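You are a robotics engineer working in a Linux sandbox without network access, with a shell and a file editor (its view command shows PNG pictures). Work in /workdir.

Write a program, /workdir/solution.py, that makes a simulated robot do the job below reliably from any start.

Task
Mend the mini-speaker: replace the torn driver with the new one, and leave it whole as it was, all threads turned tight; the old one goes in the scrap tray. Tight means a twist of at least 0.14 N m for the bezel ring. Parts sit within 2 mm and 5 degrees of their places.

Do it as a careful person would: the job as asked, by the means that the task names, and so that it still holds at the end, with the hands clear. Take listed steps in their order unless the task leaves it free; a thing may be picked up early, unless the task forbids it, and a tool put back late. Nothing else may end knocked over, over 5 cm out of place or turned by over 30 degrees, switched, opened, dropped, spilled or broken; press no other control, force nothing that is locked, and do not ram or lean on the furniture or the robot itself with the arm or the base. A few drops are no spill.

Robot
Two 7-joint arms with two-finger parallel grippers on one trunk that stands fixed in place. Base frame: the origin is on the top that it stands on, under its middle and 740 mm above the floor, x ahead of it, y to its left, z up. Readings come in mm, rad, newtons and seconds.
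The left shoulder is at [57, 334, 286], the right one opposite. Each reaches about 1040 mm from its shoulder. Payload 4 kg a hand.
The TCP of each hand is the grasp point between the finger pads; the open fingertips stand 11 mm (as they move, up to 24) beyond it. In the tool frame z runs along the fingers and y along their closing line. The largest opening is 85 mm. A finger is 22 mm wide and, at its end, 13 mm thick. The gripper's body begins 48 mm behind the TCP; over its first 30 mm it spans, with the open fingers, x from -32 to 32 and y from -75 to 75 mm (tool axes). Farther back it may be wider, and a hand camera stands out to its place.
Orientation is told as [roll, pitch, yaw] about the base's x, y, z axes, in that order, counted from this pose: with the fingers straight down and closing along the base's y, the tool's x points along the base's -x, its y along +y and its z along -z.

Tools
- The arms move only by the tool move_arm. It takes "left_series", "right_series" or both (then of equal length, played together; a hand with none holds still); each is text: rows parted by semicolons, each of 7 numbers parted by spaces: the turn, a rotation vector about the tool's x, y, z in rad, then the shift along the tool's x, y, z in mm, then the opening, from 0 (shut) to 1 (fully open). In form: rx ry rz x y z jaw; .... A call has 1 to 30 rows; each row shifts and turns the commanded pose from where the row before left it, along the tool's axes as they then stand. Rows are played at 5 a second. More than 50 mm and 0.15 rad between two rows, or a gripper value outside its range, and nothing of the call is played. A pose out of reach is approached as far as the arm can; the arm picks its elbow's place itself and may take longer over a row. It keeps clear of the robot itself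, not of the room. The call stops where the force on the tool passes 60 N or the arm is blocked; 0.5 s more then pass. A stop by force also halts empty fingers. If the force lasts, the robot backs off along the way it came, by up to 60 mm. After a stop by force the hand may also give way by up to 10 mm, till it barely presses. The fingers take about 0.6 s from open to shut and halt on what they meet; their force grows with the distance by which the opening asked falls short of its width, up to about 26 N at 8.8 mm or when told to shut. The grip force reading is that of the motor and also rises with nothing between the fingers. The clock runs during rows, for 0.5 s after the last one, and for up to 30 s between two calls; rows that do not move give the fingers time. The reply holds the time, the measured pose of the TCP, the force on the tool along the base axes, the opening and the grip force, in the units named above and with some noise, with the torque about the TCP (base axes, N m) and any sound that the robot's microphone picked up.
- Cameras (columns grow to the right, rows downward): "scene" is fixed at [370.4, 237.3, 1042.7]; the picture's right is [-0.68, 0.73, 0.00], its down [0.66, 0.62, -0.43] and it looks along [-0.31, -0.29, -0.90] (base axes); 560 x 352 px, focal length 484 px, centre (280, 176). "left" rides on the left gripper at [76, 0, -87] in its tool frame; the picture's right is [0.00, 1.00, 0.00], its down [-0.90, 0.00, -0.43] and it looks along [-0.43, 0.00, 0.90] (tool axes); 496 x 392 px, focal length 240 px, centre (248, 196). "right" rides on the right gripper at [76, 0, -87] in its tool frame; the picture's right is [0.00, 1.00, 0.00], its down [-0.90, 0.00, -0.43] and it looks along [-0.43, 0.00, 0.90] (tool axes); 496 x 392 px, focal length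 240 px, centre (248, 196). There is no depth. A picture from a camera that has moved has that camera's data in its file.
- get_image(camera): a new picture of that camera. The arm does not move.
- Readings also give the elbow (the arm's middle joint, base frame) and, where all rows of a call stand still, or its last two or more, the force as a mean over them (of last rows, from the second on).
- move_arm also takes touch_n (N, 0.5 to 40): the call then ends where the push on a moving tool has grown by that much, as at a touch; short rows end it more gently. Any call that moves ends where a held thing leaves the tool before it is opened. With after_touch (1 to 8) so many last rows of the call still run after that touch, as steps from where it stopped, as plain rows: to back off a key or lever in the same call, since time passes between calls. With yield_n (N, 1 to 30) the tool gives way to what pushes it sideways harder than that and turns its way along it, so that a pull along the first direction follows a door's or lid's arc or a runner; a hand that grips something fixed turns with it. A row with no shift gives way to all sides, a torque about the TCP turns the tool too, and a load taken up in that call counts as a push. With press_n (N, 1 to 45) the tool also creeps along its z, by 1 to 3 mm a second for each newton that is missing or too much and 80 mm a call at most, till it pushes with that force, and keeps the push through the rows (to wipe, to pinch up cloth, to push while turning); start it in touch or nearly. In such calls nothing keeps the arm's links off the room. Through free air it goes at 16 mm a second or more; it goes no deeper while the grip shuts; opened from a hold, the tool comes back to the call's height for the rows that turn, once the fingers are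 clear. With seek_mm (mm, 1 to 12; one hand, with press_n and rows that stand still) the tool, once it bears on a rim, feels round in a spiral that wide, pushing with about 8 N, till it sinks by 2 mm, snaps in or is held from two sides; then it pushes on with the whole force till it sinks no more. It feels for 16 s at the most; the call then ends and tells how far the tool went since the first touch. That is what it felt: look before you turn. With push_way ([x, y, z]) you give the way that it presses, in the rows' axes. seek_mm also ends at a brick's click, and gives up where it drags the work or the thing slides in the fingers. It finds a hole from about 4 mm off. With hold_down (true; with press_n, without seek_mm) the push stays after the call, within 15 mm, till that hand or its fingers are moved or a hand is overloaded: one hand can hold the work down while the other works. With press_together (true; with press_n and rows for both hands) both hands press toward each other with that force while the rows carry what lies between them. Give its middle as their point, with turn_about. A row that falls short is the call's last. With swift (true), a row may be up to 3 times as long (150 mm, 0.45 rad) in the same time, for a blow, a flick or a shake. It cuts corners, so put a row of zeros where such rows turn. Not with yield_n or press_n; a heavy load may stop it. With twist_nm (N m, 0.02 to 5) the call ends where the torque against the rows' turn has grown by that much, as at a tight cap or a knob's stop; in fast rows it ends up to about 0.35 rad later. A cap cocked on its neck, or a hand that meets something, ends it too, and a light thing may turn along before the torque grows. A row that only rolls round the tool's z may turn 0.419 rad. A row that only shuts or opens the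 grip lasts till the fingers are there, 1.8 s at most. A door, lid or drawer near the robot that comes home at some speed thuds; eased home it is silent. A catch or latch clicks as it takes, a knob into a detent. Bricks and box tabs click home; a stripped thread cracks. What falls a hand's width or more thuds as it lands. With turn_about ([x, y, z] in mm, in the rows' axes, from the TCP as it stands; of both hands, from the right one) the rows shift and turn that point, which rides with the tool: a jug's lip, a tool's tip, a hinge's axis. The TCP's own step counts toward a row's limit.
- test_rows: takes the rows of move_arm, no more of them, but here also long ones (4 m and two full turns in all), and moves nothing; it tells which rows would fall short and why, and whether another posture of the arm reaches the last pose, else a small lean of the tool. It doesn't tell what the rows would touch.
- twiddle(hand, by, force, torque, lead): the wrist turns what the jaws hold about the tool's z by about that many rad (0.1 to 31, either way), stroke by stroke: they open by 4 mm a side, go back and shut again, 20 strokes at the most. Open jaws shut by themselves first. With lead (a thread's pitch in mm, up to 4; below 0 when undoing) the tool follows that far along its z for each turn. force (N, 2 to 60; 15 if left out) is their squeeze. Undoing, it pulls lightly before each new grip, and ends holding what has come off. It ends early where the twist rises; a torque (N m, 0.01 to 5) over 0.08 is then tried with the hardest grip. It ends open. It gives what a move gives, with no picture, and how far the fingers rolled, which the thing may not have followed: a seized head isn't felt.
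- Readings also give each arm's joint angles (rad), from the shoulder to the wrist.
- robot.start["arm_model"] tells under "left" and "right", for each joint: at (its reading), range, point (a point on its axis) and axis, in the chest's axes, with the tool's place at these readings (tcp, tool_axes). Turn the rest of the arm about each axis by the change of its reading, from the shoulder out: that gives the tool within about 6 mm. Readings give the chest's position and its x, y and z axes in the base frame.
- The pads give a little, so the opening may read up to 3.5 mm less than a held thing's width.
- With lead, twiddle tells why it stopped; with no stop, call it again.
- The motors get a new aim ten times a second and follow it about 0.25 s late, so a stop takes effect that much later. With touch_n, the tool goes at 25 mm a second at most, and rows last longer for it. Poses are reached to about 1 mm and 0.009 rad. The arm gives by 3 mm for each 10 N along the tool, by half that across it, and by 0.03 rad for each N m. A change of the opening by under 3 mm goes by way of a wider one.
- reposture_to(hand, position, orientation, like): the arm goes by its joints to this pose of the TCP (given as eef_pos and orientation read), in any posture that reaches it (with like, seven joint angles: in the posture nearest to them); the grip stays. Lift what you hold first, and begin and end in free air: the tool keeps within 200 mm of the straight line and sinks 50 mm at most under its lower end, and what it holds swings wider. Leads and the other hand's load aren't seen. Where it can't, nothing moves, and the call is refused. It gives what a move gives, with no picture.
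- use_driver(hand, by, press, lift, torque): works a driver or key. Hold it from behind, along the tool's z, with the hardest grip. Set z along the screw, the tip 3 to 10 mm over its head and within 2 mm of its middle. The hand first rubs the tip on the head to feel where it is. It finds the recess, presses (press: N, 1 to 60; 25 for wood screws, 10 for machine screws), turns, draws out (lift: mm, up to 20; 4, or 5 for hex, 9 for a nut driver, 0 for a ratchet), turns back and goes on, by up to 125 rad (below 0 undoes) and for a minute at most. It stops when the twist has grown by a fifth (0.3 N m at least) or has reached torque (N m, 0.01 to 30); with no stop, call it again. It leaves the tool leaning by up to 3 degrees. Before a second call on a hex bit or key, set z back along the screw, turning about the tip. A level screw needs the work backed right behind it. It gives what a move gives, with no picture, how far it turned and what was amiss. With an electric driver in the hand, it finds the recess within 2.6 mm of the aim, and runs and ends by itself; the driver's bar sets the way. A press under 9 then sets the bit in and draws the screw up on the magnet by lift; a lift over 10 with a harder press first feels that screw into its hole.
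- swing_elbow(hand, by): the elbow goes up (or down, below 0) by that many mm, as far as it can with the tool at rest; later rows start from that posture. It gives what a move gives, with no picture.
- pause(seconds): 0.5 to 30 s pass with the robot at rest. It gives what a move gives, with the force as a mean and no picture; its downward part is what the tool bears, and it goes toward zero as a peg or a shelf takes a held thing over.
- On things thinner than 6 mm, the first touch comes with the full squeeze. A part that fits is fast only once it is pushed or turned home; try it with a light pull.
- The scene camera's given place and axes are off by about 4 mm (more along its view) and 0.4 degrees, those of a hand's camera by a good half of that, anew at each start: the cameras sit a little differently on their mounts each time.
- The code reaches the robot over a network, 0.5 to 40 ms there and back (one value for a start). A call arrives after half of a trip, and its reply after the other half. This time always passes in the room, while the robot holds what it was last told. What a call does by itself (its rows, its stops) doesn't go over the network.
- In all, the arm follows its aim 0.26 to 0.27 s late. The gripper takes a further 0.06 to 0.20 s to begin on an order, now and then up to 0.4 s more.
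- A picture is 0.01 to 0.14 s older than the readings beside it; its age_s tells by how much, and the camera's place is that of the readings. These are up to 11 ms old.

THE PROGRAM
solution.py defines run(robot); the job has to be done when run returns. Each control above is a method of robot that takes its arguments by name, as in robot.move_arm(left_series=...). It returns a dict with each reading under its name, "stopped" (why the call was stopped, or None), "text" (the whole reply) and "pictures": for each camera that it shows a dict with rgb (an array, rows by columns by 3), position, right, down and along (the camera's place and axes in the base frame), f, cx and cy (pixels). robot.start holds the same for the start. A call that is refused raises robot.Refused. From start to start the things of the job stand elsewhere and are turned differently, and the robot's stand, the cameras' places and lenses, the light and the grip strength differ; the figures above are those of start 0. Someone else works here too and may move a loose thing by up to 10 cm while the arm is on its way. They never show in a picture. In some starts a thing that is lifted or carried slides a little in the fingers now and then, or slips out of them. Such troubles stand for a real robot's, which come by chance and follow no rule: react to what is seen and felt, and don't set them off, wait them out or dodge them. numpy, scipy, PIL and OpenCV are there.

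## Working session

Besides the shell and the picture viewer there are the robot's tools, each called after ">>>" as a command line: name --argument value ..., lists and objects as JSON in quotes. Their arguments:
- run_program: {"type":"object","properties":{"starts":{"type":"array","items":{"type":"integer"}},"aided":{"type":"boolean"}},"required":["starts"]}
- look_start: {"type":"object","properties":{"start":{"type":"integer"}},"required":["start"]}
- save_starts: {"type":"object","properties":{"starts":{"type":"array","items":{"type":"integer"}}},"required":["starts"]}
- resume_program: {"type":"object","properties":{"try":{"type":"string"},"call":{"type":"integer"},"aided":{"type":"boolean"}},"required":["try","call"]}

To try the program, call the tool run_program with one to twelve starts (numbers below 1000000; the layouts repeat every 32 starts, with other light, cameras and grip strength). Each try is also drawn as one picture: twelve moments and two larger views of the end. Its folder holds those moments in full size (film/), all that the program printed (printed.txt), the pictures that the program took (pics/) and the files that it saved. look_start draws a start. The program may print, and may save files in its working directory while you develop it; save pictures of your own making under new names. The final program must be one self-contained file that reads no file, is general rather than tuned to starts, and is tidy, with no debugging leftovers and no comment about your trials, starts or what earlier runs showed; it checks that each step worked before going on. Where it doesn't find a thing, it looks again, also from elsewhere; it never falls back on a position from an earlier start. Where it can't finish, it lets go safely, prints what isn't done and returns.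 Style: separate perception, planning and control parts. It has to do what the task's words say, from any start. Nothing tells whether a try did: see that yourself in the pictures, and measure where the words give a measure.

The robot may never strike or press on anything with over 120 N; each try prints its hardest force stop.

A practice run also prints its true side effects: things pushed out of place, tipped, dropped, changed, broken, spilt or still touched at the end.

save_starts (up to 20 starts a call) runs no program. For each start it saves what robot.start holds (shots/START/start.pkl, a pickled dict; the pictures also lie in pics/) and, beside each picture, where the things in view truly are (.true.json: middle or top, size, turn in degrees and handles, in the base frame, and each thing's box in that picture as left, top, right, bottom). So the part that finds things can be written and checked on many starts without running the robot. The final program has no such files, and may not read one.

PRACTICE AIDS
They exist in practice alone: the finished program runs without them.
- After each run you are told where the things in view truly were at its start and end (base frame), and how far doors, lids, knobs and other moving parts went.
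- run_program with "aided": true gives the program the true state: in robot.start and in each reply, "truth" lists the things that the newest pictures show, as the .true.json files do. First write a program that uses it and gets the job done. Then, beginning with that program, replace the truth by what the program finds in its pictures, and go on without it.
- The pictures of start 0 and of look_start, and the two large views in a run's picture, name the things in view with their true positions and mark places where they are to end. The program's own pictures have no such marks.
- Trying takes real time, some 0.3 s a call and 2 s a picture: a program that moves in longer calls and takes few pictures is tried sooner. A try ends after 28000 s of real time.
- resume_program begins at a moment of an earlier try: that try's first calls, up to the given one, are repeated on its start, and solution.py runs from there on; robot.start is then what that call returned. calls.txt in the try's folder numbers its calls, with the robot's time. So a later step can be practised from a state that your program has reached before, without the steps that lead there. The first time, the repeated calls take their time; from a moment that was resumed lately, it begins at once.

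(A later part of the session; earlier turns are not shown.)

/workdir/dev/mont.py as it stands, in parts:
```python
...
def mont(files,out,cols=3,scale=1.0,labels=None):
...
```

```bash
cd /workdir; ls runs/014_start8 runs/014_start8/pics; cat runs/014_start8/printed.txt | head -150; cat shots/8/pics/000_scene.true.json | head -80; cat shots/8/pics/000_left.json
```

```text
runs/014_start8:
calls.txt
film
film.png
pics
printed.txt
solution.py

runs/014_start8/pics:
142_left.json
142_left.png
152_left.json
152_left.png
162_left.json
162_left.png
164_left.json
164_left.png
174_left.json
174_left.png
183_left.json
183_left.png
186_left.json
186_left.png
195_left.json
195_left.png
205_left.json
205_left.png
207_left.json
207_left.png
209_left.json
209_left.png
219_left.json
219_left.png
221_left.json
221_left.png
231_left.json
231_left.png
233_left.json
233_left.png
240_left.json
240_left.png
242_left.json
242_left.png
251_left.json
251_left.png
254_left.json
254_left.png
262_left.json
262_left.png
264_left.json
264_left.png
270_left.json
270_left.png
go [146 -39 125] | t 157.4 p [146.2, -38.6, 127.1] o [0.002, -0.003, 0.007] F [-0.1, 0.2, -0.2] M [-0.01, 0.0, -0.01] w 76.9 g 0.0 q [0.52, 1.012, -1.496, 1.97, 1.07, 1.307, 0.735] stop None
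     truth r body [146.0, -40.0, 27.0] y120.0 t0; driver [130.0, -205.0, 14.0] y173.0 t0; sh cap [147.0, -39.0, 68.0] y120.0 t0; l ring [146.0, -40.0, 64.0] y-18.0 t0; driver [146.0, -40.0, 53.0] y120.0 t0; driver [250.0, 369.0, 101.0] y-90.0 t1
go [146. -40. 125.] | t 158.2 p [145.6, -39.9, 124.2] o [0.0, 0.005, -0.003] F [0.3, 0.1, -0.6] M [0.03, -0.02, 0.0] w 76.9 g 0.1 q [0.518, 1.023, -1.494, 1.97, 1.077, 1.3, 0.745] stop None
fine [146. -40.  76.] n3 | t 161.5 p [145.0, -40.6, 75.8] o [-0.007, 0.004, -0.002] F [-0.8, 0.4, 0.7] M [-0.01, -0.02, 0.0] w 76.9 0.0 
shut | t 163.2 p [144.9, -40.8, 75.9] o [-0.007, 0.004, -0.002] F [0.7, 0.6, -0.1] M [0.04, -0.01, 0.02] w 58.7 30.3 
lift | t 165.1 p [145.3, -42.4, 87.1] o [-0.007, 0.004, -0.002] F [0.5, 0.6, -0.1] M [0.0, 0.02, -0.01] w 58.7 31.1 
go [146. -40. 125.] | t 165.8 p [145.3, -40.9, 125.6] o [0.003, -0.003, 0.0] F [1.0, 0.1, -1.2] M [0.03, 0.01, 0.04] w 58.7 g 30.9 q [0.529, 1.005, -1.48, 1.965, 1.065, 1.295, 0.749] stop None
     truth r body [145.0, -41.0, 27.0] y120.0 t0; driver [130.0, -205.0, 14.0] y173.0 t0; sh cap [146.0, -41.0, 68.0] y120.0 t0; l ring [146.0, -41.0, 114.0] y-18.0 t1; driver [146.0, -41.0, 52.0] y120.0 t0; driver [250.0, 369.0, 101.0] y-90.0 t1
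go [ 230. -110.  125.] | t 167.8 p [229.1, -107.7, 125.9] o [0.001, 0.004, -0.002] F [-0.4, -0.6, -0.3] M [0.01, -0.02, 0.03] w 58.7 g 30.7 q [0.508, 1.105, -1.436, 1.667, 1.11, 1.408, 1.038] stop None
fine [ 230. -110.   36.] n3 | t 171.8 p [229.7, -110.6, 35.7] o [0.0, 0.002, 0.0] F [-0.1, 0.7, -0.9] M [-0.03, 0.03, 0.02] w 58.7 30.4 
touch | t 174.2 p [231.5, -111.1, 26.8] o [0.0, 0.002, 0.002] F [-0.4, -0.2, 0.4] M [-0.02, 0.03, 0.01] w 58.7 30.7 stopped in row 10 (left hand): the force on the tool changed by as much as was asked; the 
go [ 230. -110.  125.] | t 176.6 p [228.1, -111.9, 126.3] o [-0.002, 0.002, 0.0] F [0.3, 0.2, -0.2] M [0.02, -0.01, -0.04] w 77.3 g 0.1 q [0.518, 1.098, -1.424, 1.656, 1.103, 1.4, 1.042] stop None
     truth r body [145.0, -41.0, 27.0] y120.0 t0; driver [130.0, -205.0, 14.0] y173.0 t0; sh cap [146.0, -41.0, 68.0] y120.0 t0; l ring [232.0, -110.0, 15.0] y-17.0 t0; driver [146.0, -41.0, 52.0] y120.0 t0
go [176. -40. 115.] | t 177.6 p [176.9, -37.5, 111.4] o [-0.005, -0.007, 0.002] F [0.1, 0.3, 0.5] M [-0.04, 0.02, -0.02] w 77.3 g 0.1 q [0.459, 1.04, -1.466, 1.972, 1.114, 1.286, 0.801] stop None
     truth r body [145.0, -41.0, 27.0] y120.0 t0; driver [130.0, -205.0, 14.0] y173.0 t0; sh cap [146.0, -41.0, 68.0] y120.0 t0; l ring [232.0, -110.0, 15.0] y-17.0 t0; driver [146.0, -41.0, 52.0] y120.0 t0; driver [250.0, 369.0, 101.0] y-90.0 t1
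go [145. -41. 115.] | t 178.4 p [145.5, -39.7, 116.7] o [0.007, 0.0, -0.005] F [-0.4, 0.1, 0.4] M [0.01, 0.02, 0.02] w 77.3 g 0.1 q [0.532, 1.03, -1.475, 1.974, 1.087, 1.293, 0.738] stop None
fine [145. -41.  87.] n3 | t 181.4 p [144.8, -40.9, 86.1] o [0.002, -0.007, 0.004] F [0.5, 0.5, 0.2] M [0.03, -0.04, 0.02] w 77.3 0.1 
shut | t 183.0 p [144.7, -40.7, 86.0] o [0.002, -0.007, 0.004] F [0.1, 0.4, 0.5] M [0.04, -0.01, 0.01] w 47.3 31.1 
lift | t 185.0 p [144.8, -41.7, 98.7] o [0.002, -0.007, 0.004] F [-0.1, 0.2, 0.2] M [0.01, 0.01, 0.04] w 47.3 30.4 
go [145. -41. 115.] | t 185.7 p [145.9, -40.4, 115.6] o [0.0, 0.003, -0.005] F [-0.4, 0.6, 0.0] M [-0.05, 0.01, -0.01] w 47.3 g 30.7 q [0.527, 1.028, -1.471, 1.979, 1.093, 1.281, 0.738] stop None
     truth r body [145.0, -41.0, 27.0] y120.0 t0; driver [130.0, -205.0, 14.0] y173.0 t0; sh cap [147.0, -40.0, 97.0] y119.0 t1; l ring [232.0, -110.0, 15.0] y-17.0 t0; driver [146.0, -41.0, 53.0] y120.0 t0; driver [250.0, 369.0, 101.0] y-90.0 t1
go [230. -30. 115.] | t 186.7 p [228.1, -29.7, 113.9] o [0.0, 0.003, 0.002] F [-1.7, -1.0, -0.5] M [0.01, -0.04, -0.02] w 47.3 g 30.8 q [0.339, 1.068, -1.48, 1.927, 1.115, 1.323, 0.955] stop None
fine [230. -30.  32.] n3 | t 189.8 p [229.4, -29.3, 32.0] o [0.0, -0.002, -0.002] F [-0.7, -0.3, 0.1] M [-0.01, 0.01, -0.01] w 47.3 30.5 
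touch | t 192.0 p [230.6, -29.4, 23.0] o [0.0, -0.002, -0.002] F [0.3, -0.5, 1.0] M [0.02, 0.02, 0.0] w 47.3 30.6 stopped in row 8 (left hand): the force on the tool changed by as much as was asked; the c
go [230. -30. 115.] | t 194.2 p [230.4, -28.2, 116.9] o [0.0, -0.002, 0.0] F [0.3, -0.1, 0.3] M [-0.01, -0.01, -0.03] w 68.2 g 0.1 q [0.333, 1.052, -1.475, 1.927, 1.107, 1.318, 0.967] stop None
     truth r body [145.0, -41.0, 27.0] y120.0 t0; driver [130.0, -205.0, 14.0] y173.0 t0; sh cap [232.0, -30.0, 5.0] y119.0 t0; l ring [232.0, -110.0, 15.0] y-17.0 t0; driver [146.0, -41.0, 53.0] y120.0 t0; driver [250.0, 369.0, 101.0] y-90.0 t1
go [175. -41. 115.] | t 195.2 p [172.0, -41.5, 116.9] o [0.0, -0.005, -0.002] F [-0.4, 0.3, -0.8] M [-0.02, -0.01, 0.01] w 68.2 g 0.1 q [0.478, 1.025, -1.457, 1.953, 1.089, 1.288, 0.813] stop None
     truth r body [145.0, -41.0, 27.0] y120.0 t0; driver [130.0, -205.0, 14.0] y173.0 t0; sh cap [232.0, -30.0, 5.0] y119.0 t0; l ring [232.0, -110.0, 15.0] y-17.0 t0; driver [146.0, -41.0, 53.0] y120.0 t0; driver [250.0, 369.0, 101.0] y-90.0 t1
go [145. -41. 115.] | t 196.5 p [148.0, -41.1, 113.7] o [-0.002, 0.005, -0.001] F [-0.8, -0.1, 1.0] M [0.03, -0.02, 0.0] w 76.4 g 0.1 q [0.524, 1.026, -1.461, 1.977, 1.093, 1.271, 0.745] stop None
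fine [145. -41.  77.] n3 | t 201.0 p [145.6, -41.3, 77.6] o [-0.002, 0.005, -0.001] F [-0.7, 0.4, -0.8] M [0.04, 0.0, -0.03] w 76.4 0.0 
shut | t 202.7 p [144.4, -41.2, 77.5] o [0.002, 0.005, -0.002] F [-1.2, -0.3, -0.7] M [-0.04, 0.0, -0.01] w 46.9 30.3 
lift | t 204.6 p [145.8, -40.5, 89.5] o [0.002, 0.005, -0.002] F [-0.2, 0.4, -0.4] M [-0.03, 0.0, 0.02] w 46.9 30.5 
go [145. -41. 115.] | t 205.3 p [144.5, -42.3, 114.6] o [0.003, -0.003, -0.002] F [-0.4, -0.2, -0.1] M [0.0, -0.02, 0.02] w 46.9 g 30.5 q [0.543, 1.012, -1.447, 1.972, 1.082, 1.269, 0.74] stop None
     truth r body [145.0, -41.0, 27.0] y120.0 t0; driver [130.0, -205.0, 14.0] y173.0 t0; sh cap [232.0, -30.0, 5.0] y119.0 t0; l ring [232.0, -110.0, 15.0] y-17.0 t0; driver [145.0, -42.0, 90.0] y120.0 t1; driver [250.0, 369.0, 101.0] y-90.0 t1
go [120. 110. 115.] | t 206.7 p [118.6, 114.3, 116.8] o [-0.003, 0.0, 0.0] F [0.2, -0.4, -1.2] M [-0.01, 0.0, 0.0] w 46.9 g 31.0 q [0.291, 0.876, -1.669, 2.44, 1.023, 1.112, 0.504] stop None
fine [120. 110.  50.] n3 | t 209.9 p [120.5, 111.5, 50.8] o [0.002, 0.0, 0.0] F [0.7, -0.2, -0.4] M [0.0, -0.01, 0.0] w 46.9 31.3 
touch | t 211.7 p [121.2, 111.5, 42.8] o [0.002, 0.002, 0.0] F [-0.4, -0.1, 0.2] M [-0.01, -0.01, -0.02] w 46.9 30.9 stopped in row 6 (left hand): the force on the tool changed by as much as was asked; the c
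go [120. 110. 115.] | t 213.5 p [117.8, 107.9, 118.3] o [0.0, 0.0, 0.0] F [0.5, 0.0, -0.6] M [-0.03, 0.02, 0.0] w 68.5 g 0.1 q [0.309, 0.883, -1.662, 2.417, 1.019, 1.126, 0.51] stop None
     truth r body [145.0, -41.0, 27.0] y120.0 t0; driver [130.0, -205.0, 14.0] y173.0 t0; sh cap [232.0, -30.0, 5.0] y119.0 t0; l ring [232.0, -110.0, 15.0] y-17.0 t0; driver [122.0, 111.0, 18.0] y120.0 t0; driver [250.0, 369.0, 101.0] y-90.0 t1; driver [249.0, 452.0, 159.0] y-90.0 t0; p ring [85.0, 480.0, 4.0] y-90.0 t0
go [175. -41. 115.] | t 214.9 p [177.4, -39.8, 112.8] o [0.007, 0.005, 0.0] F [-0.6, -0.5, 0.9] M [0.01, -0.04, 0.0] w 68.5 g 0.0 q [0.463, 1.042, -1.459, 1.95, 1.094, 1.295, 0.829] stop None
     truth r body [145.0, -41.0, 27.0] y120.0 t0; driver [130.0, -205.0, 14.0] y173.0 t0; sh cap [232.0, -30.0, 5.0] y119.0 t0; l ring [232.0, -110.0, 15.0] y-17.0 t0; driver [122.0, 111.0, 18.0] y120.0 t0; driver [250.0, 369.0, 101.0] y-90.0 t1
go [ 150 -205  115] | t 216.4 p [147.6, -205.9, 115.3] o [-0.002, -0.005, 0.0] F [-0.8, 0.8, 0.1] M [0.01, -0.01, 0.02] w 68.5 g 0.1 q [0.84, 1.157, -1.349, 1.403, 1.129, 1.44, 0.974] stop None
     truth r body [145.0, -41.0, 27.0] y120.0 t0; driver [130.0, -205.0, 14.0] y173.0 t0; sh cap [232.0, -30.0, 5.0] y119.0 t0; l ring [232.0, -110.0, 15.0] y-17.0 t0; driver [122.0, 111.0, 18.0] y120.0 t0
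go [ 130. -205.  115.] | t 217.7 p [131.1, -204.0, 114.6] o [-0.005, 0.0, 0.0] F [1.1, -0.6, 0.3] M [0.0, 0.0, 0.0] w 76.5 g 0.1 q [0.857, 1.152, -1.346, 1.424, 1.121, 1.424, 0.939] stop None
fine [ 130. -205.   38.] n3 | t 221.0 p [129.9, -204.1, 37.7] o [0.005, -0.004, -0.003] F [0.6, 0.6, -1.1] M [0.02, 0.0, -0.01] w 76.5 0.0 
shut | t 222.7 p [130.3, -204.4, 38.5] o [0.002, -0.003, -0.004] F [0.4, 0.5, 3.6] M [-0.02, 0.02, 0.0] w 46.4 30.8 
lift | t 224.6 p [130.5, -204.9, 50.1] o [0.002, -0.003, -0.004] F [0.7, -0.4, -0.1] M [-0.02, 0.01, -0.02] w 46.4 30.3 
go [ 130. -205.  115.] | t 225.5 p [127.4, -205.2, 116.6] o [0.003, -0.002, -0.004] F [0.0, -0.1, -0.9] M [0.03, -0.02, -0.01] w 46.4 g 30.8 q [0.874, 1.145, -1.335, 1.408, 1.107, 1.431, 0.948] stop None
     truth r body [145.0, -41.0, 27.0] y120.0 t0; driver [127.0, -205.0, 92.0] y173.0 t0; sh cap [232.0, -30.0, 5.0] y119.0 t0; l ring [232.0, -110.0, 15.0] y-17.0 t0; driver [122.0, 111.0, 18.0] y120.0 t0
go [145. -41. 115.] | t 226.9 p [145.4, -42.1, 113.3] o [0.0, 0.0, 0.007] F [0.7, -0.2, -1.0] M [0.01, 0.05, 0.02] w 46.4 g 30.9 q [0.536, 1.026, -1.459, 1.977, 1.094, 1.274, 0.726] stop None
     truth r body [145.0, -41.0, 27.0] y120.0 t0; driver [145.0, -42.0, 88.0] y173.0 t0; sh cap [232.0, -30.0, 5.0] y119.0 t0; l ring [232.0, -110.0, 15.0] y-17.0 t0; driver [122.0, 111.0, 18.0] y120.0 t0; driver [250.0, 369.0, 101.0] y-90.0 t1
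go [145. -41. 115.] | t 227.7 p [144.9, -40.7, 115.9] o [0.002, 0.0, -0.004] F [-0.1, 0.3, -1.0] M [-0.03, 0.02, -0.02] w 46.4 g 30.8 q [0.534, 1.021, -1.466, 1.977, 1.087, 1.279, 0.737] stop None
fine [145. -41.  97.] n3 | t 230.8 p [145.4, -41.2, 96.3] o [-0.003, 0.0, -0.002] F [0.8, 1.0, -0.5] M [0.0, -0.04, -0.01] w 46.4 30.5 
touch | t 234.3 p [145.2, -42.0, 77.7] o [-0.002, -0.002, -0.002] F [-0.2, 0.4, 0.6] M [0.01, 0.01, 0.05] w 46.4 30.4 stopped in row 15 (left hand): the force on the tool changed by as much as was asked; the 
go [145. -41. 115.] | t 236.0 p [145.2, -38.9, 116.1] o [-0.005, -0.002, -0.002] F [0.0, -0.3, 0.5] M [0.03, 0.0, 0.01] w 68.2 g 0.1 q [0.525, 1.011, -1.461, 1.99, 1.086, 1.264, 0.737] stop None
     truth r body [145.0, -41.0, 27.0] y120.0 t0; driver [145.0, -42.0, 53.0] y173.0 t0; sh cap [232.0, -30.0, 5.0] y119.0 t0; l ring [232.0, -110.0, 15.0] y-17.0 t0; driver [122.0, 111.0, 18.0] y120.0 t0; driver [250.0, 369.0, 101.0] y-90.0 t1
go [260. -30. 115.] | t 237.2 p [259.2, -31.8, 115.0] o [0.005, 0.009, 0.005] F [0.0, 1.4, -1.0] M [-0.01, 0.01, 0.0] w 68.2 g 0.1 q [0.295, 1.087, -1.475, 1.866, 1.115, 1.353, 1.052] stop None
     truth r body [145.0, -41.0, 27.0] y120.0 t0; driver [145.0, -42.0, 53.0] y173.0 t0; sh cap [232.0, -30.0, 5.0] y119.0 t0; l ring [232.0, -110.0, 15.0] y-17.0 t0; driver [122.0, 111.0, 18.0] y120.0 t0; driver [250.0, 369.0, 101.0] y-90.0 t1
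go [232. -30. 115.] | t 238.4 p [233.6, -29.2, 114.7] o [0.0, -0.003, -0.005] F [0.3, 0.1, -0.2] M [0.01, 0.0, 0.0] w 76.4 g 0.0 q [0.332, 1.059, -1.471, 1.923, 1.114, 1.319, 0.976] stop None
fine [232. -30.  24.] n0 | t 240.4 p [231.8, -29.8, 24.0] o [-0.003, -0.004, 0.004] F [0.0, -0.4, 0.3] M [0.0, 0.0, -0.03] w 76.4 0.1 
shut | t 242.8 p [231.9, -29.9, 24.1] o [-0.003, -0.004, 0.004] F [-0.6, -0.3, -0.2] M [0.03, -0.02, -0.01] w 47.1 30.3 
lift | t 244.8 p [230.8, -30.1, 34.5] o [-0.003, -0.004, 0.004] F [0.3, 0.4, -0.8] M [0.03, 0.01, 0.01] w 47.1 31.3 
go [232. -30. 115.] | t 245.7 p [231.6, -30.1, 115.9] o [0.002, -0.002, -0.005] F [0.3, 1.1, 0.0] M [0.02, 0.01, -0.01] w 47.1 g 30.7 q [0.337, 1.054, -1.47, 1.918, 1.107, 1.318, 0.977] stop None
     truth r body [145.0, -41.0, 27.0] y120.0 t0; driver [145.0, -42.0, 53.0] y173.0 t0; sh cap [232.0, -30.0, 97.0] y119.0 t0; l ring [232.0, -113.0, 15.0] y-18.0 t0; driver [122.0, 111.0, 18.0] y120.0 t0; driver [250.0, 369.0, 101.0] y-90.0 t1
go [145. -41. 115.] | t 246.7 p [145.8, -42.3, 116.0] o [0.002, 0.002, 0.0] F [0.8, 0.1, 0.0] M [0.01, 0.01, 0.01] w 47.1 g 30.6 q [0.532, 1.021, -1.463, 1.97, 1.086, 1.278, 0.74] stop None
     truth r body [145.0, -41.0, 27.0] y120.0 t0; driver [145.0, -42.0, 53.0] y173.0 t0; sh cap [146.0, -42.0, 97.0] y119.0 t0; l ring [232.0, -113.0, 15.0] y-18.0 t0; driver [122.0, 111.0, 18.0] y120.0 t0; driver [250.0, 369.0, 101.0] y-90.0 t1
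go [145. -41. 115.] | t 247.4 p [144.5, -41.5, 114.6] o [0.002, 0.003, 0.0] F [-0.1, -0.3, 0.3] M [-0.01, 0.0, -0.03] w 47.1 g 30.5 q [0.532, 1.023, -1.461, 1.976, 1.087, 1.272, 0.737] stop None
fine [145. -41.  95.] n3 | t 250.4 p [145.6, -41.5, 94.7] o [0.005, -0.003, 0.002] F [0.0, -0.3, -0.3] M [-0.02, -0.02, -0.02] w 47.1 31.1 
touch | t 252.6 p [146.3, -41.6, 87.3] o [0.0, -0.003, 0.002] F [-0.1, 0.6, 0.2] M [0.0, 0.01, -0.02] w 47.1 30.6 stopped in row 9 (left hand): the force on the tool changed by as much as was asked; the c
go [145. -41. 115.] | t 254.4 p [146.0, -40.8, 115.0] o [0.0, -0.004, -0.007] F [0.7, -0.4, 0.2] M [0.0, -0.01, -0.01] w 68.5 g 0.1 q [0.534, 1.007, -1.449, 1.979, 1.08, 1.262, 0.75] stop None
     truth r body [145.0, -41.0, 27.0] y120.0 t0; driver [145.0, -41.0, 53.0] y173.0 t0; sh cap [146.0, -41.0, 68.0] y119.0 t0; l ring [232.0, -113.0, 15.0] y-18.0 t0; driver [122.0, 111.0, 18.0] y120.0 t0; driver [250.0, 369.0, 101.0] y-90.0 t1
go [ 230. -110.  125.] | t 255.6 p [231.2, -108.4, 121.8] o [0.002, 0.007, 0.002] F [-1.5, 0.6, 0.1] M [-0.01, -0.01, 0.02] w 68.5 g 0.0 q [0.51, 1.091, -1.403, 1.663, 1.093, 1.379, 1.058] stop None
     truth r body [145.0, -41.0, 27.0] y120.0 t0; driver [145.0, -41.0, 53.0] y173.0 t0; sh cap [146.0, -41.0, 68.0] y119.0 t0; l ring [232.0, -113.0, 15.0] y-18.0 t0; driver [122.0, 111.0, 18.0] y120.0 t0
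go [ 232. -113.  125.] | t 256.9 p [229.9, -114.3, 126.3] o [0.003, -0.005, 0.0] F [0.1, 0.8, 0.2] M [-0.03, 0.05, -0.01] w 76.1 g 0.2 q [0.527, 1.091, -1.41, 1.644, 1.1, 1.4, 1.051] stop None
fine [ 232. -113.   27.] n2 | t 259.5 p [232.1, -112.8, 27.3] o [0.002, -0.005, 0.002] F [0.6, 0.0, 0.3] M [-0.06, 0.01, -0.03] w 76.1 0.1 
shut | t 261.2 p [232.1, -112.6, 27.6] o [0.0, -0.005, 0.002] F [0.1, -0.4, -0.6] M [0.0, -0.03, 0.02] w 58.6 30.7 
lift | t 263.1 p [232.4, -111.3, 39.1] o [0.0, -0.007, 0.002] F [0.1, 0.3, 0.1] M [-0.01, -0.01, 0.0] w 58.6 30.8 
go [ 232. -113.  125.] | t 264.1 p [231.8, -111.5, 122.4] o [-0.001, 0.004, 0.0] F [0.1, 0.0, -0.1] M [0.01, 0.0, 0.01] w 58.6 g 30.2 q [0.513, 1.091, -1.401, 1.656, 1.094, 1.377, 1.059] stop None
     truth r body [145.0, -41.0, 27.0] y120.0 t0; driver [145.0, -41.0, 53.0] y173.0 t0; sh cap [146.0, -41.0, 68.0] y119.0 t0; l ring [231.0, -111.0, 110.0] y-18.0 t1; driver [122.0, 111.0, 18.0] y120.0 t0
go [145. -41. 125.] | t 265.4 p [145.0, -40.0, 126.4] o [0.0, 0.004, 0.0] F [0.0, 0.0, -1.2] M [0.0, 0.01, 0.01] w 58.6 g 30.2 q [0.522, 0.99, -1.47, 1.967, 1.051, 1.274, 0.763] stop None
     truth r body [145.0, -41.0, 27.0] y120.0 t0; driver [145.0, -41.0, 53.0] y173.0 t0; sh cap [146.0, -41.0, 68.0] y119.0 t0; l ring [145.0, -40.0, 114.0] y-18.0 t1; driver [122.0, 111.0, 18.0] y120.0 t0; driver [250.0, 369.0, 101.0] y-90.0 t1
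fine [145. -41. 105.] n2 | t 267.7 p [144.8, -40.7, 105.1] o [-0.003, -0.002, 0.0] F [-0.6, -0.4, -0.4] M [0.0, 0.0, -0.01] w 58.6 31.2 
touch | t 272.0 p [144.1, -41.7, 80.0] o [-0.003, 0.0, 0.0] F [-0.1, 0.1, 0.0] M [0.02, -0.01, 0.01] w 58.6 31.1 stopped in row 19 (left hand): the force on the tool changed by as much as was asked; the 
     truth r body [144.0, -42.0, 27.0] y120.0 t0; driver [144.0, -42.0, 53.0] y173.0 t0; sh cap [143.0, -42.0, 68.0] y119.0 t0; l ring [144.0, -42.0, 67.0] y-18.0 t0; driver [122.0, 111.0, 18.0] y120.0 t0; driver [250.0, 369.0, 101.0] y-90.0 t1
{"time_s": 0.0, "things": [{"name": "mini-speaker body", "centre": [149.0, -36.0, 27.0], "size": [59.0, 59.0, 54.0], "yaw": -46.0, "tilt": 0, "foot_top_z": [0.0, 54.0], "box": [247, 199, 267, 212]}, {"name": "new driver", "centre": [130.0, -205.0, 14.0], "size": [47.0, 47.0, 27.0], "yaw": 173.0, "tilt": 0, "foot_top_z": [0.0, 27.0], "box": [302, 212, 318, 228]}, {"name": "mesh cap", "centre": [149.0, -36.0, 68.0], "size": [48.0, 48.0, 10.0], "yaw": -46.0, "tilt": 0, "foot_top_z": [63.0, 73.0], "box": [249, 189, 263, 202]}, {"name": "bezel ring", "centre": [149.0, -36.0, 61.0], "size": [59.0, 59.0, 30.0], "yaw": -46.0, "tilt": 0, "foot_top_z": [46.0, 76.0], "box": [245, 186, 266, 208]}, {"name": "torn driver", "centre": [149.0, -36.0, 53.0], "size": [47.0, 47.0, 27.0], "yaw": -46.0, "tilt": 0, "foot_top_z": [39.0, 66.0], "box": [250, 190, 261, 201]}, {"name": "can scrap", "top": [120.0, 110.0, 4.0], "size": [116.0, 86.0], "yaw": -90.0}, {"name": "leaflet", "centre": [418.0, -31.0, 133.0], "size": [420.0, 193.0, 265.0], "yaw": -87.0, "tilt": 0, "foot_top_z": [0.0, 265.0], "box": [203, 49, 357, 164]}, {"name": "lid", "centre": [550.0, -480.0, 153.0], "size": [66.0, 66.0, 46.0], "yaw": -70.0, "tilt":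 0, "foot_top_z": [130.0, 176.0], "box": [418, 82, 446, 109]}, {"name": "penetrating oil can", "centre": [550.0, -480.0, 81.0], "size": [66.0, 66.0, 162.0], "yaw": -70.0, "tilt": 0, "foot_top_z": [0.0, 162.0], "box": [402, 97, 437, 131]}, {"name": "glue bottle", "centre": [550.0, 320.0, 88.0], "size": [66.0, 42.0, 175.0], "yaw": -90.0, "tilt": 0, "foot_top_z": [0.0, 175.0], "box": [174, 41, 200, 83]}]}{"position": [383.5, 13.6, 448.3], "right": [0.0003, 1.0, -0.0017], "down": [0.9029, 0.0004, 0.4299], "along": [0.4299, -0.0016, -0.9029], "f": 239.6, "cx": 248.0, "cy": 196.0, "age_s": 0.034}
```

```bash
cd /workdir; python3 dev/mont.py dev/m1.png 4 1 $(ls runs/014_start8/pics/*left.png | head -12); python3 dev/mont.py dev/m2.png 4 1 $(ls runs/014_start8/pics/*left.png | tail -10); cat dev/mont.py
```

```text
import sys,cv2,numpy as np
def mont(files,out,cols=3,scale=1.0,labels=None):
    ims=[cv2.imread(f) if isinstance(f,str) else f for f in files]
    if scale!=1: ims=[cv2.resize(i,None,fx=scale,fy=scale,interpolation=cv2.INTER_CUBIC) for i in ims]
    h=max(i.shape[0] for i in ims);w=max(i.shape[1] for i in ims)
    rows=(len(ims)+cols-1)//cols
    M=np.zeros((rows*h,cols*w,3),np.uint8)
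    for k,i in enumerate(ims):
        r,c=divmod(k,cols);M[r*h:r*h+i.shape[0],c*w:c*w+i.shape[1]]=i
        l=labels[k] if labels else str(k)
        cv2.putText(M,str(l),(c*w+4,r*h+16),0,.55,(0,255,255),2)
    cv2.imwrite(out,M)
if __name__=='__main__':
    mont(sys.argv[4:],sys.argv[1],int(sys.argv[2]),float(sys.argv[3]),[f.split('/')[-1] for f in sys.argv[4:]])
```

View /workdir/dev/m1.png

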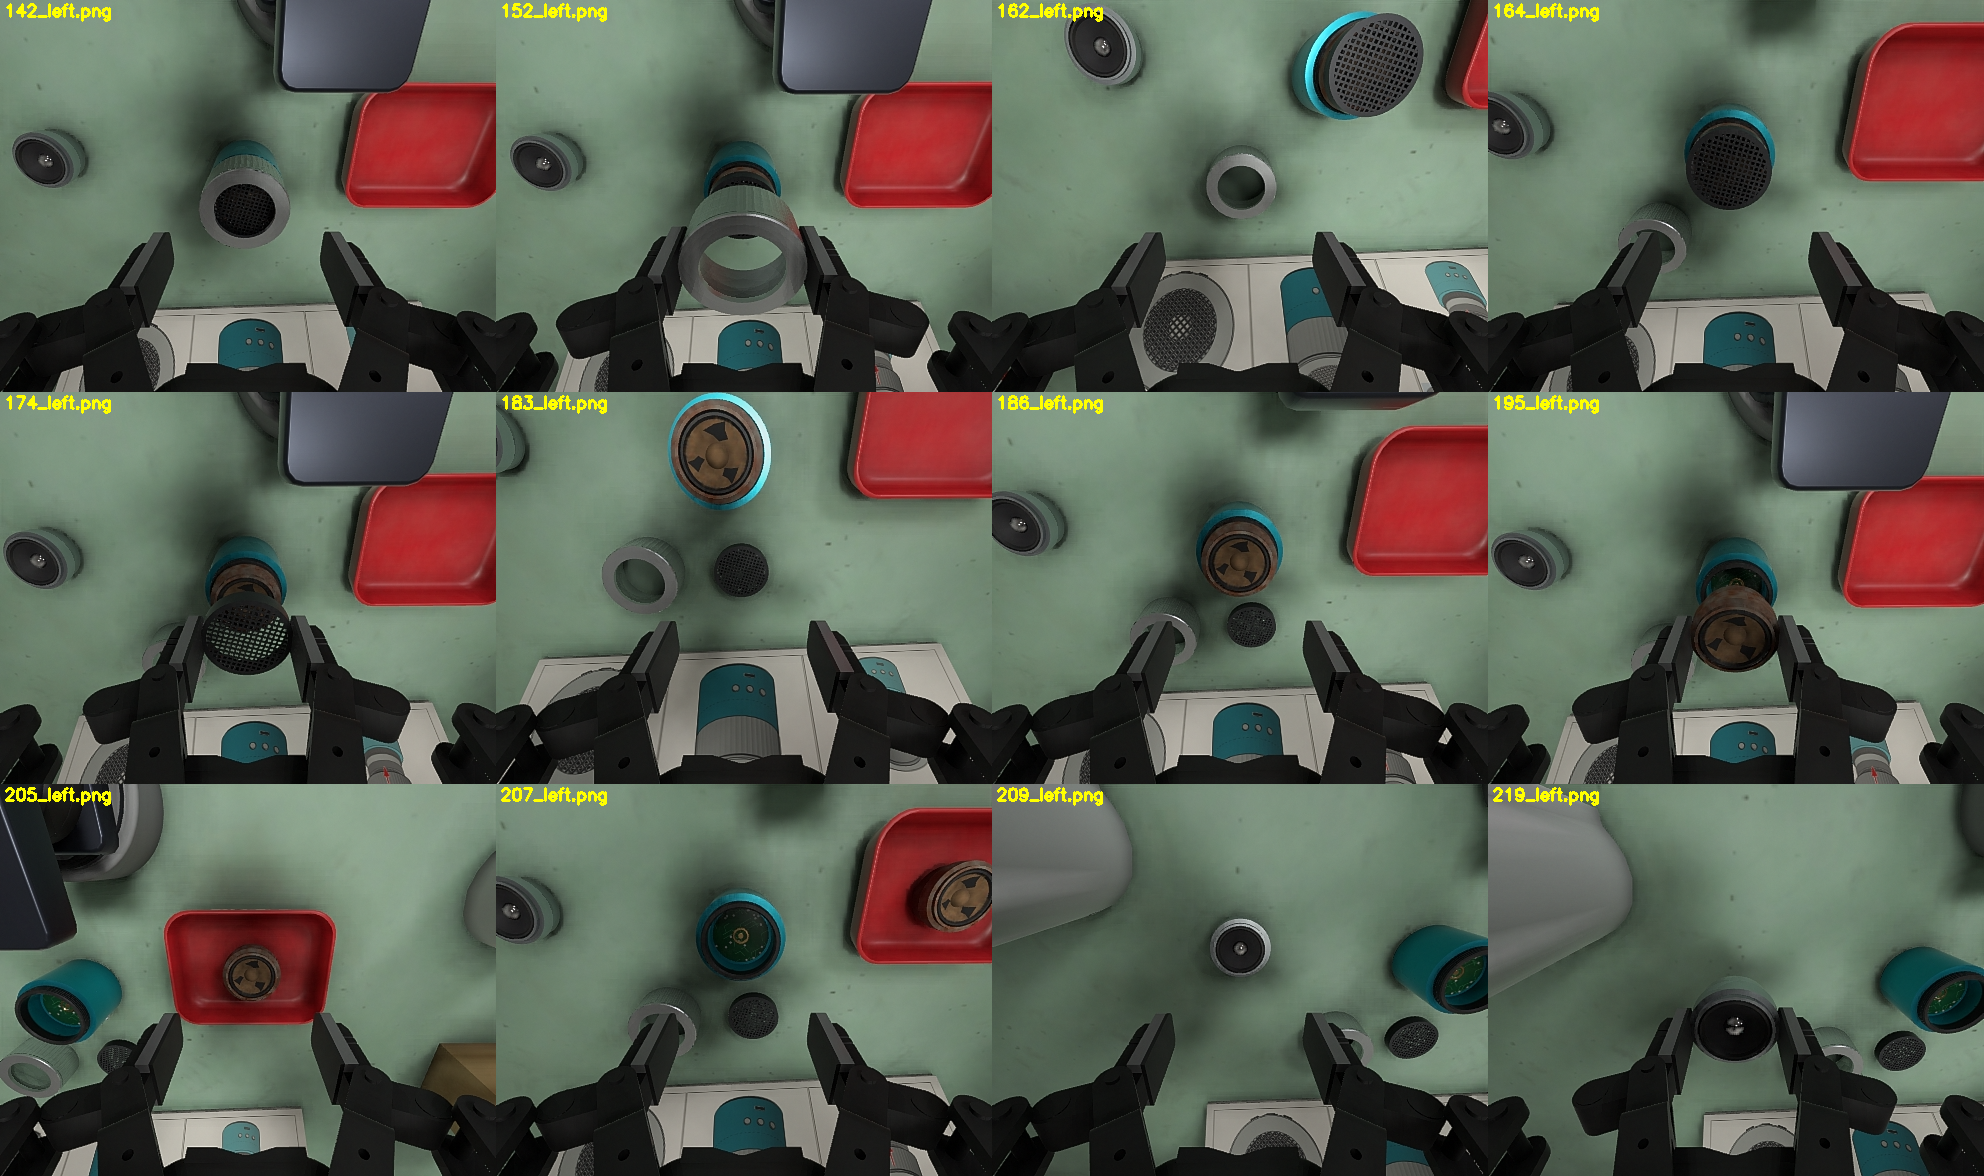

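View /workdir/dev/m2.png

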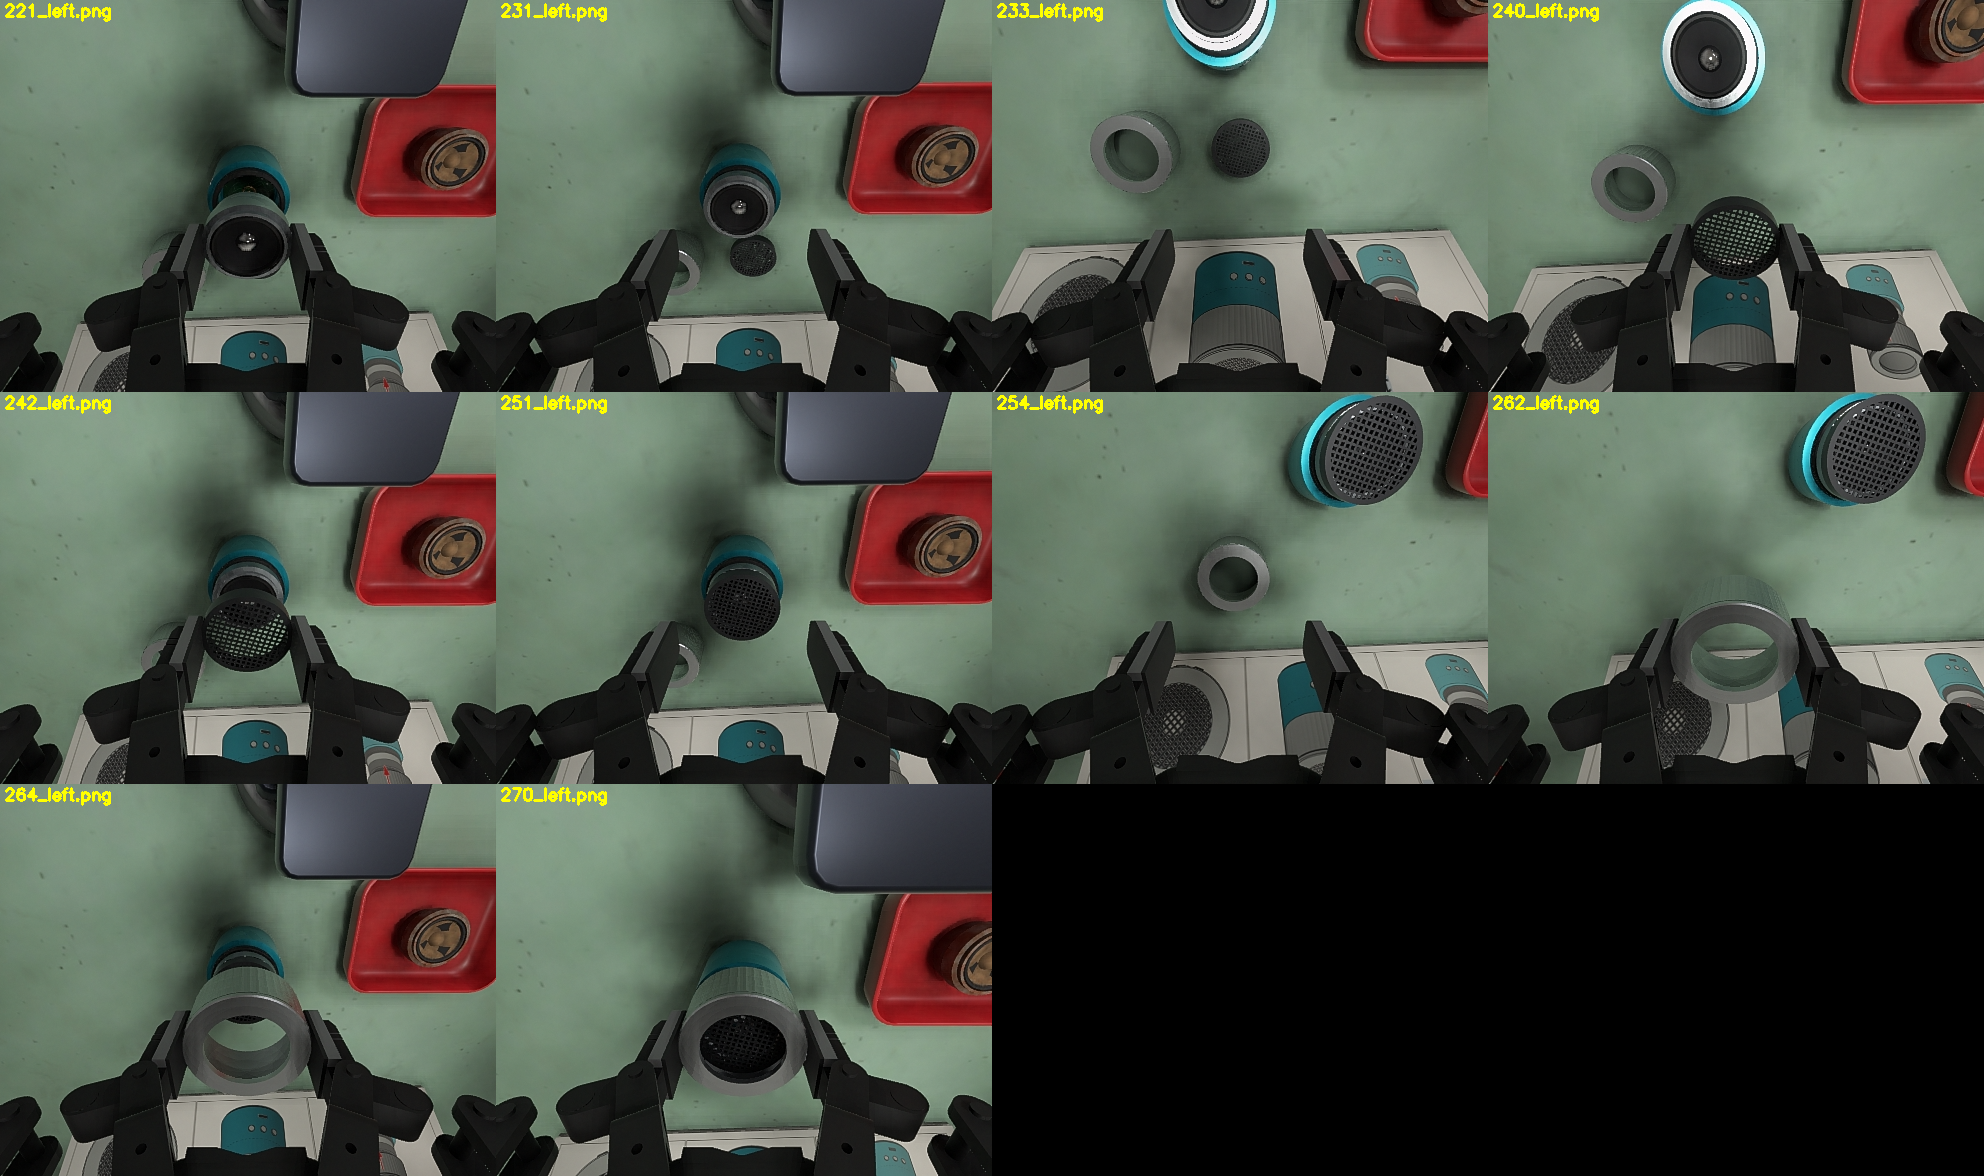

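```bash
cd /workdir; cat > dev/lay.py <<'E'
import json,glob,pickle,numpy as np
def layout(s):
    T={}
    for f in glob.glob(f'shots/{s}/pics/*.true.json'):
        for t in json.load(open(f))['things']:
            T.setdefault(t['name'],t)
    return T
if __name__=='__main__':
    for s in range(32):
        T=layout(s); st=pickle.load(open(f'shots/{s}/start.pkl','rb'))
        g=lambda n:(T[n].get('centre') or T[n].get('top'))[:2]+[T[n]['yaw']] if n in T else None
        f=lambda v:None if v is None else tuple(int(x) for x in v)
        print(s,'body',f(g('mini-speaker body') or g('bezel ring')),'new',f(g('new driver')),'tray',f(g('can scrap') or g('scrap tray')),'leaf',f(g('leaflet')),'L',f(st['left_eef_pos']),'R',f(st['right_eef_pos']))
E
python3 dev/lay.py; python3 - <<'E'
import sys; sys.path.insert(0,'/workdir/dev')
from lay import *
import collections
c=collections.defaultdict(list)
for s in range(32):
    for n,t in layout(s).items():
        c[n].append((s,t.get('centre') or t.get('top'),t['size']))
for n,v in c.items(): print(n,len(v),v[0][2],[ (a,tuple(int(x) for x in b[:2])) for a,b,_ in v][:32] if n not in('mini-speaker body','new driver','can scrap','leaflet','mesh cap','bezel ring','torn driver','scrap tray') else '')
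E
```

```text
0 body (116, 34, 92) new (38, 110, -72) tray (30, -160, 90) leaf None L (519, 313, 266) R (371, -56, 341)
1 body (108, -10, 31) new (7, 211, 72) tray (30, -160, 90) leaf None L (429, 165, 299) R (492, -230, 313)
2 body (152, -214, -71) new (54, -155, -167) tray (120, 110, -90) leaf (422, -28, -71) L (372, -51, 282) R (423, -462, 360)
3 body (127, -137, -114) new (214, -43, 87) tray (120, 110, -90) leaf (445, 13, -106) L (459, -2, 361) R (363, -525, 315)
4 body (145, -67, 76) new (88, 56, 126) tray (18, -133, 94) leaf None L (458, -44, 361) R (399, -560, 320)
5 body (101, -96, -124) new (110, -213, -146) tray (120, 110, -90) leaf (422, -56, -88) L (453, -77, 318) R (391, -543, 344)
6 body (109, 17, -72) new (116, -184, 8) tray (70, 160, -90) leaf (297, -112, -83) L (509, 317, 266) R (448, -102, 325)
7 body (133, -14, -141) new (185, -131, 139) tray (71, -194, -102) leaf (393, -51, -107) L (542, -33, 284) R (421, -464, 286)
8 body (149, -36, -46) new (130, -205, 173) tray (120, 110, -90) leaf (418, -31, -87) L (459, 13, 361) R (374, -266, 355)
9 body (95, -63, -97) new (131, -156, -70) tray (70, 160, -90) leaf (357, 58, -96) L (458, -28, 361) R (385, -479, 300)
10 body (29, -160, -88) new (38, -84, 87) tray (120, 160, -90) leaf (344, -1, -75) L (459, -19, 361) R (385, -494, 301)
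11 body (120, -103, -146) new (28, -183, 76) tray (120, 110, -90) leaf (404, -137, -96) L (540, -53, 320) R (433, -526, 273)
12 body (88, -94, -96) new (70, -200, -98) tray (120, 110, -90) leaf (329, -54, -77) L (459, -2, 361) R (456, -549, 350)
13 body (55, -143, -21) new (147, -126, 128) tray (165, 10, 107) leaf (354, -32, -91) L (543, -18, 294) R (370, -496, 345)
14 body (52, 196, -96) new (83, 99, 75) tray (210, 35, 56) leaf (446, 68, -92) L (425, 543, 263) R (371, 61, 296)
15 body (21, -133, -55) new (207, -151, 166) tray (120, 110, -90) leaf (376, -189, -91) L (452, -82, 323) R (369, -500, 358)
16 body (91, -180, -43) new (203, -154, 168) tray (120, 110, -90) leaf (403, -131, -89) L (372, -49, 342) R (259, -379, 336)
17 body (14, -137, -117) new (210, -251, -60) tray (138, -104, 0) leaf (415, 0, -91) L (459, -24, 361) R (402, -480, 360)
18 body (91, -70, -94) new (42, -217, -85) tray (120, 160, -90) leaf (400, 6, -90) L (459, -4, 361) R (342, -492, 304)
19 body (12, -126, -77) new (248, -244, 71) tray (120, 110, -90) leaf (373, 39, -73) L (458, -31, 361) R (427, -532, 361)
20 body (6, 189, -78) new (222, -86, 116) tray (182, 121, -38) leaf (453, 134, -80) L (425, 494, 280) R (371, 61, 288)
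21 body (205, -164, -49) new (21, -218, 81) tray (120, 110, -90) leaf (428, -89, -107) L (451, -88, 311) R (380, -451, 337)
22 body (100, 11, 13) new (82, 175, 26) tray (30, -160, 90) leaf None L (479, 256, 265) R (368, -74, 349)
23 body (113, -10, -87) new None tray (162, 137, 116) leaf (413, 214, -83) L (409, 209, 288) R (417, -192, 311)
24 body (33, 123, 89) new (114, 133, 84) tray (30, -160, 90) leaf None L (364, 509, 361) R (373, 44, 357)
25 body (86, 85, 57) new (11, 210, -167) tray (30, -160, 90) leaf None L (435, 451, 321) R (375, 22, 355)
26 body (35, -138, -45) new (108, -46, -49) tray (70, 160, -90) leaf (359, -95, -93) L (458, -34, 361) R (419, -466, 272)
27 body (72, -96, -129) new (155, -85, 83) tray (120, 110, -90) leaf (350, -96, -86) L (373, -46, 277) R (454, -533, 254)
28 body (127, -28, -131) new (30, -98, 147) tray (70, 160, -90) leaf (387, 56, -106) L (447, 107, 321) R (455, -296, 304)
29 body (91, -92, -37) new (43, -234, -118) tray (70, 160, -90) leaf (346, -131, -107) L (458, -35, 361) R (403, -479, 297)
30 body (120, -150, -152) new (115, 9, 109) tray (120, 160, -90) leaf (413, 24, -82) L (459, 0, 361) R (331, -491, 266)
31 body (94, -169, -72) new (183, -157, -165) tray (120, 110, -90) leaf (390, 51, -96) L (543, -1, 292) R (420, -536, 251)Traceback (most recent call last):
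  File "<stdin>", line 7, in <module>
KeyError: 'size'
```

```bash
cd /workdir; python3 - <<'E'
import sys; sys.path.insert(0,'dev')
from mont import mont
mont([f'shots/{s}/pics/000_scene.png' for s in range(16)],'dev/m1.png',4,0.9,list(range(16)))
mont([f'shots/{s}/pics/000_scene.png' for s in range(16,32)],'dev/m2.png',4,0.9,list(range(16,32)))
import pickle
st=pickle.load(open('shots/8/start.pkl','rb'))
print(st.keys()); print(st['arm_model'])
E
```

```text
dict_keys(['stopped', 'text', 'time', 'left_eef_pos', 'left_orientation', 'left_wrist_force', 'left_moment', 'left_width', 'left_gripper_force', 'left_joint angles', 'left_elbow', 'right_eef_pos', 'right_orientation', 'right_wrist_force', 'right_moment', 'right_width', 'right_gripper_force', 'right_joint angles', 'right_elbow', 'chest position', 'chest axes', 'pictures', 'arm_model'])
{'left': {'at': [0.63513, 0.48485, -0.05899, 1.04737, 0.02758, 1.61007, 2.45533], 'range': [[-3.05433, 3.05433], [-2.19911, 2.19911], [-3.05433, 3.05433], [0.03491, 2.53073], [-3.05433, 3.05433], [-2.04204, 2.04204], [-3.05433, 3.05433]], 'point': [[60.0, 330.0, -128.3], [63.2, 334.3, 0.0], [145.9, 281.3, 186.2], [220.8, 218.2, 372.5], [377.9, 81.3, 380.8], [459.7, 14.1, 385.0], [459.6, 13.9, 217.5]], 'axis': [[0.0, 0.0, -1.0], [0.5933, 0.805, 0.0], [0.3752, -0.2765, 0.8847], [0.6343, 0.7726, -0.0275], [0.773, -0.6332, 0.0393], [0.6337, 0.7736, 0.0], [0.0001, -0.0001, -1.0]], 'slides': [False, False, False, False, False, False, False], 'tcp': [459.6, 13.9, 75.5], 'tool_axes': [[-1.0, 0.0, -0.0001], [0.0, 1.0, -0.0001], [0.0001, -0.0001, -1.0]]}, 'right': {'at': [2.07624, -0.5154, 1.27636, 1.70676, 0.49148, 1.59383, 2.31361], 'range': [[-3.05433, 3.05433], [-2.19911, 2.19911], [-3.05433, 3.05433], [0.03491, 2.53073], [-3.05433, 3.05433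], [-2.04204, 2.04204], [-3.05433, 3.05433]], 'point': [[60.0, -330.0, -128.3], [64.7, -327.4, 0.0], [120.5, -415.0, 183.1], [166.5, -502.0, 369.1], [303.2, -344.8, 377.1], [374.7, -266.7, 379.6], [374.7, -266.5, 212.2]], 'axis': [[0.0, 0.0, 1.0], [-0.875, -0.4841, 0.0], [-0.2386, 0.4312, -0.8701], [-0.6571, 0.588, 0.4716], [-0.6761, -0.7364, -0.0238], [-0.7366, 0.6763, -0.0003], [-0.0007, -0.0004, 1.0]], 'slides': [False, False, False, False, False, False, False], 'tcp': [374.8, -266.4, 70.1], 'tool_axes': [[-1.0, 0.0, -0.0007], [0.0, 1.0, 0.0004], [0.0007, 0.0004, -1.0]]}}
```

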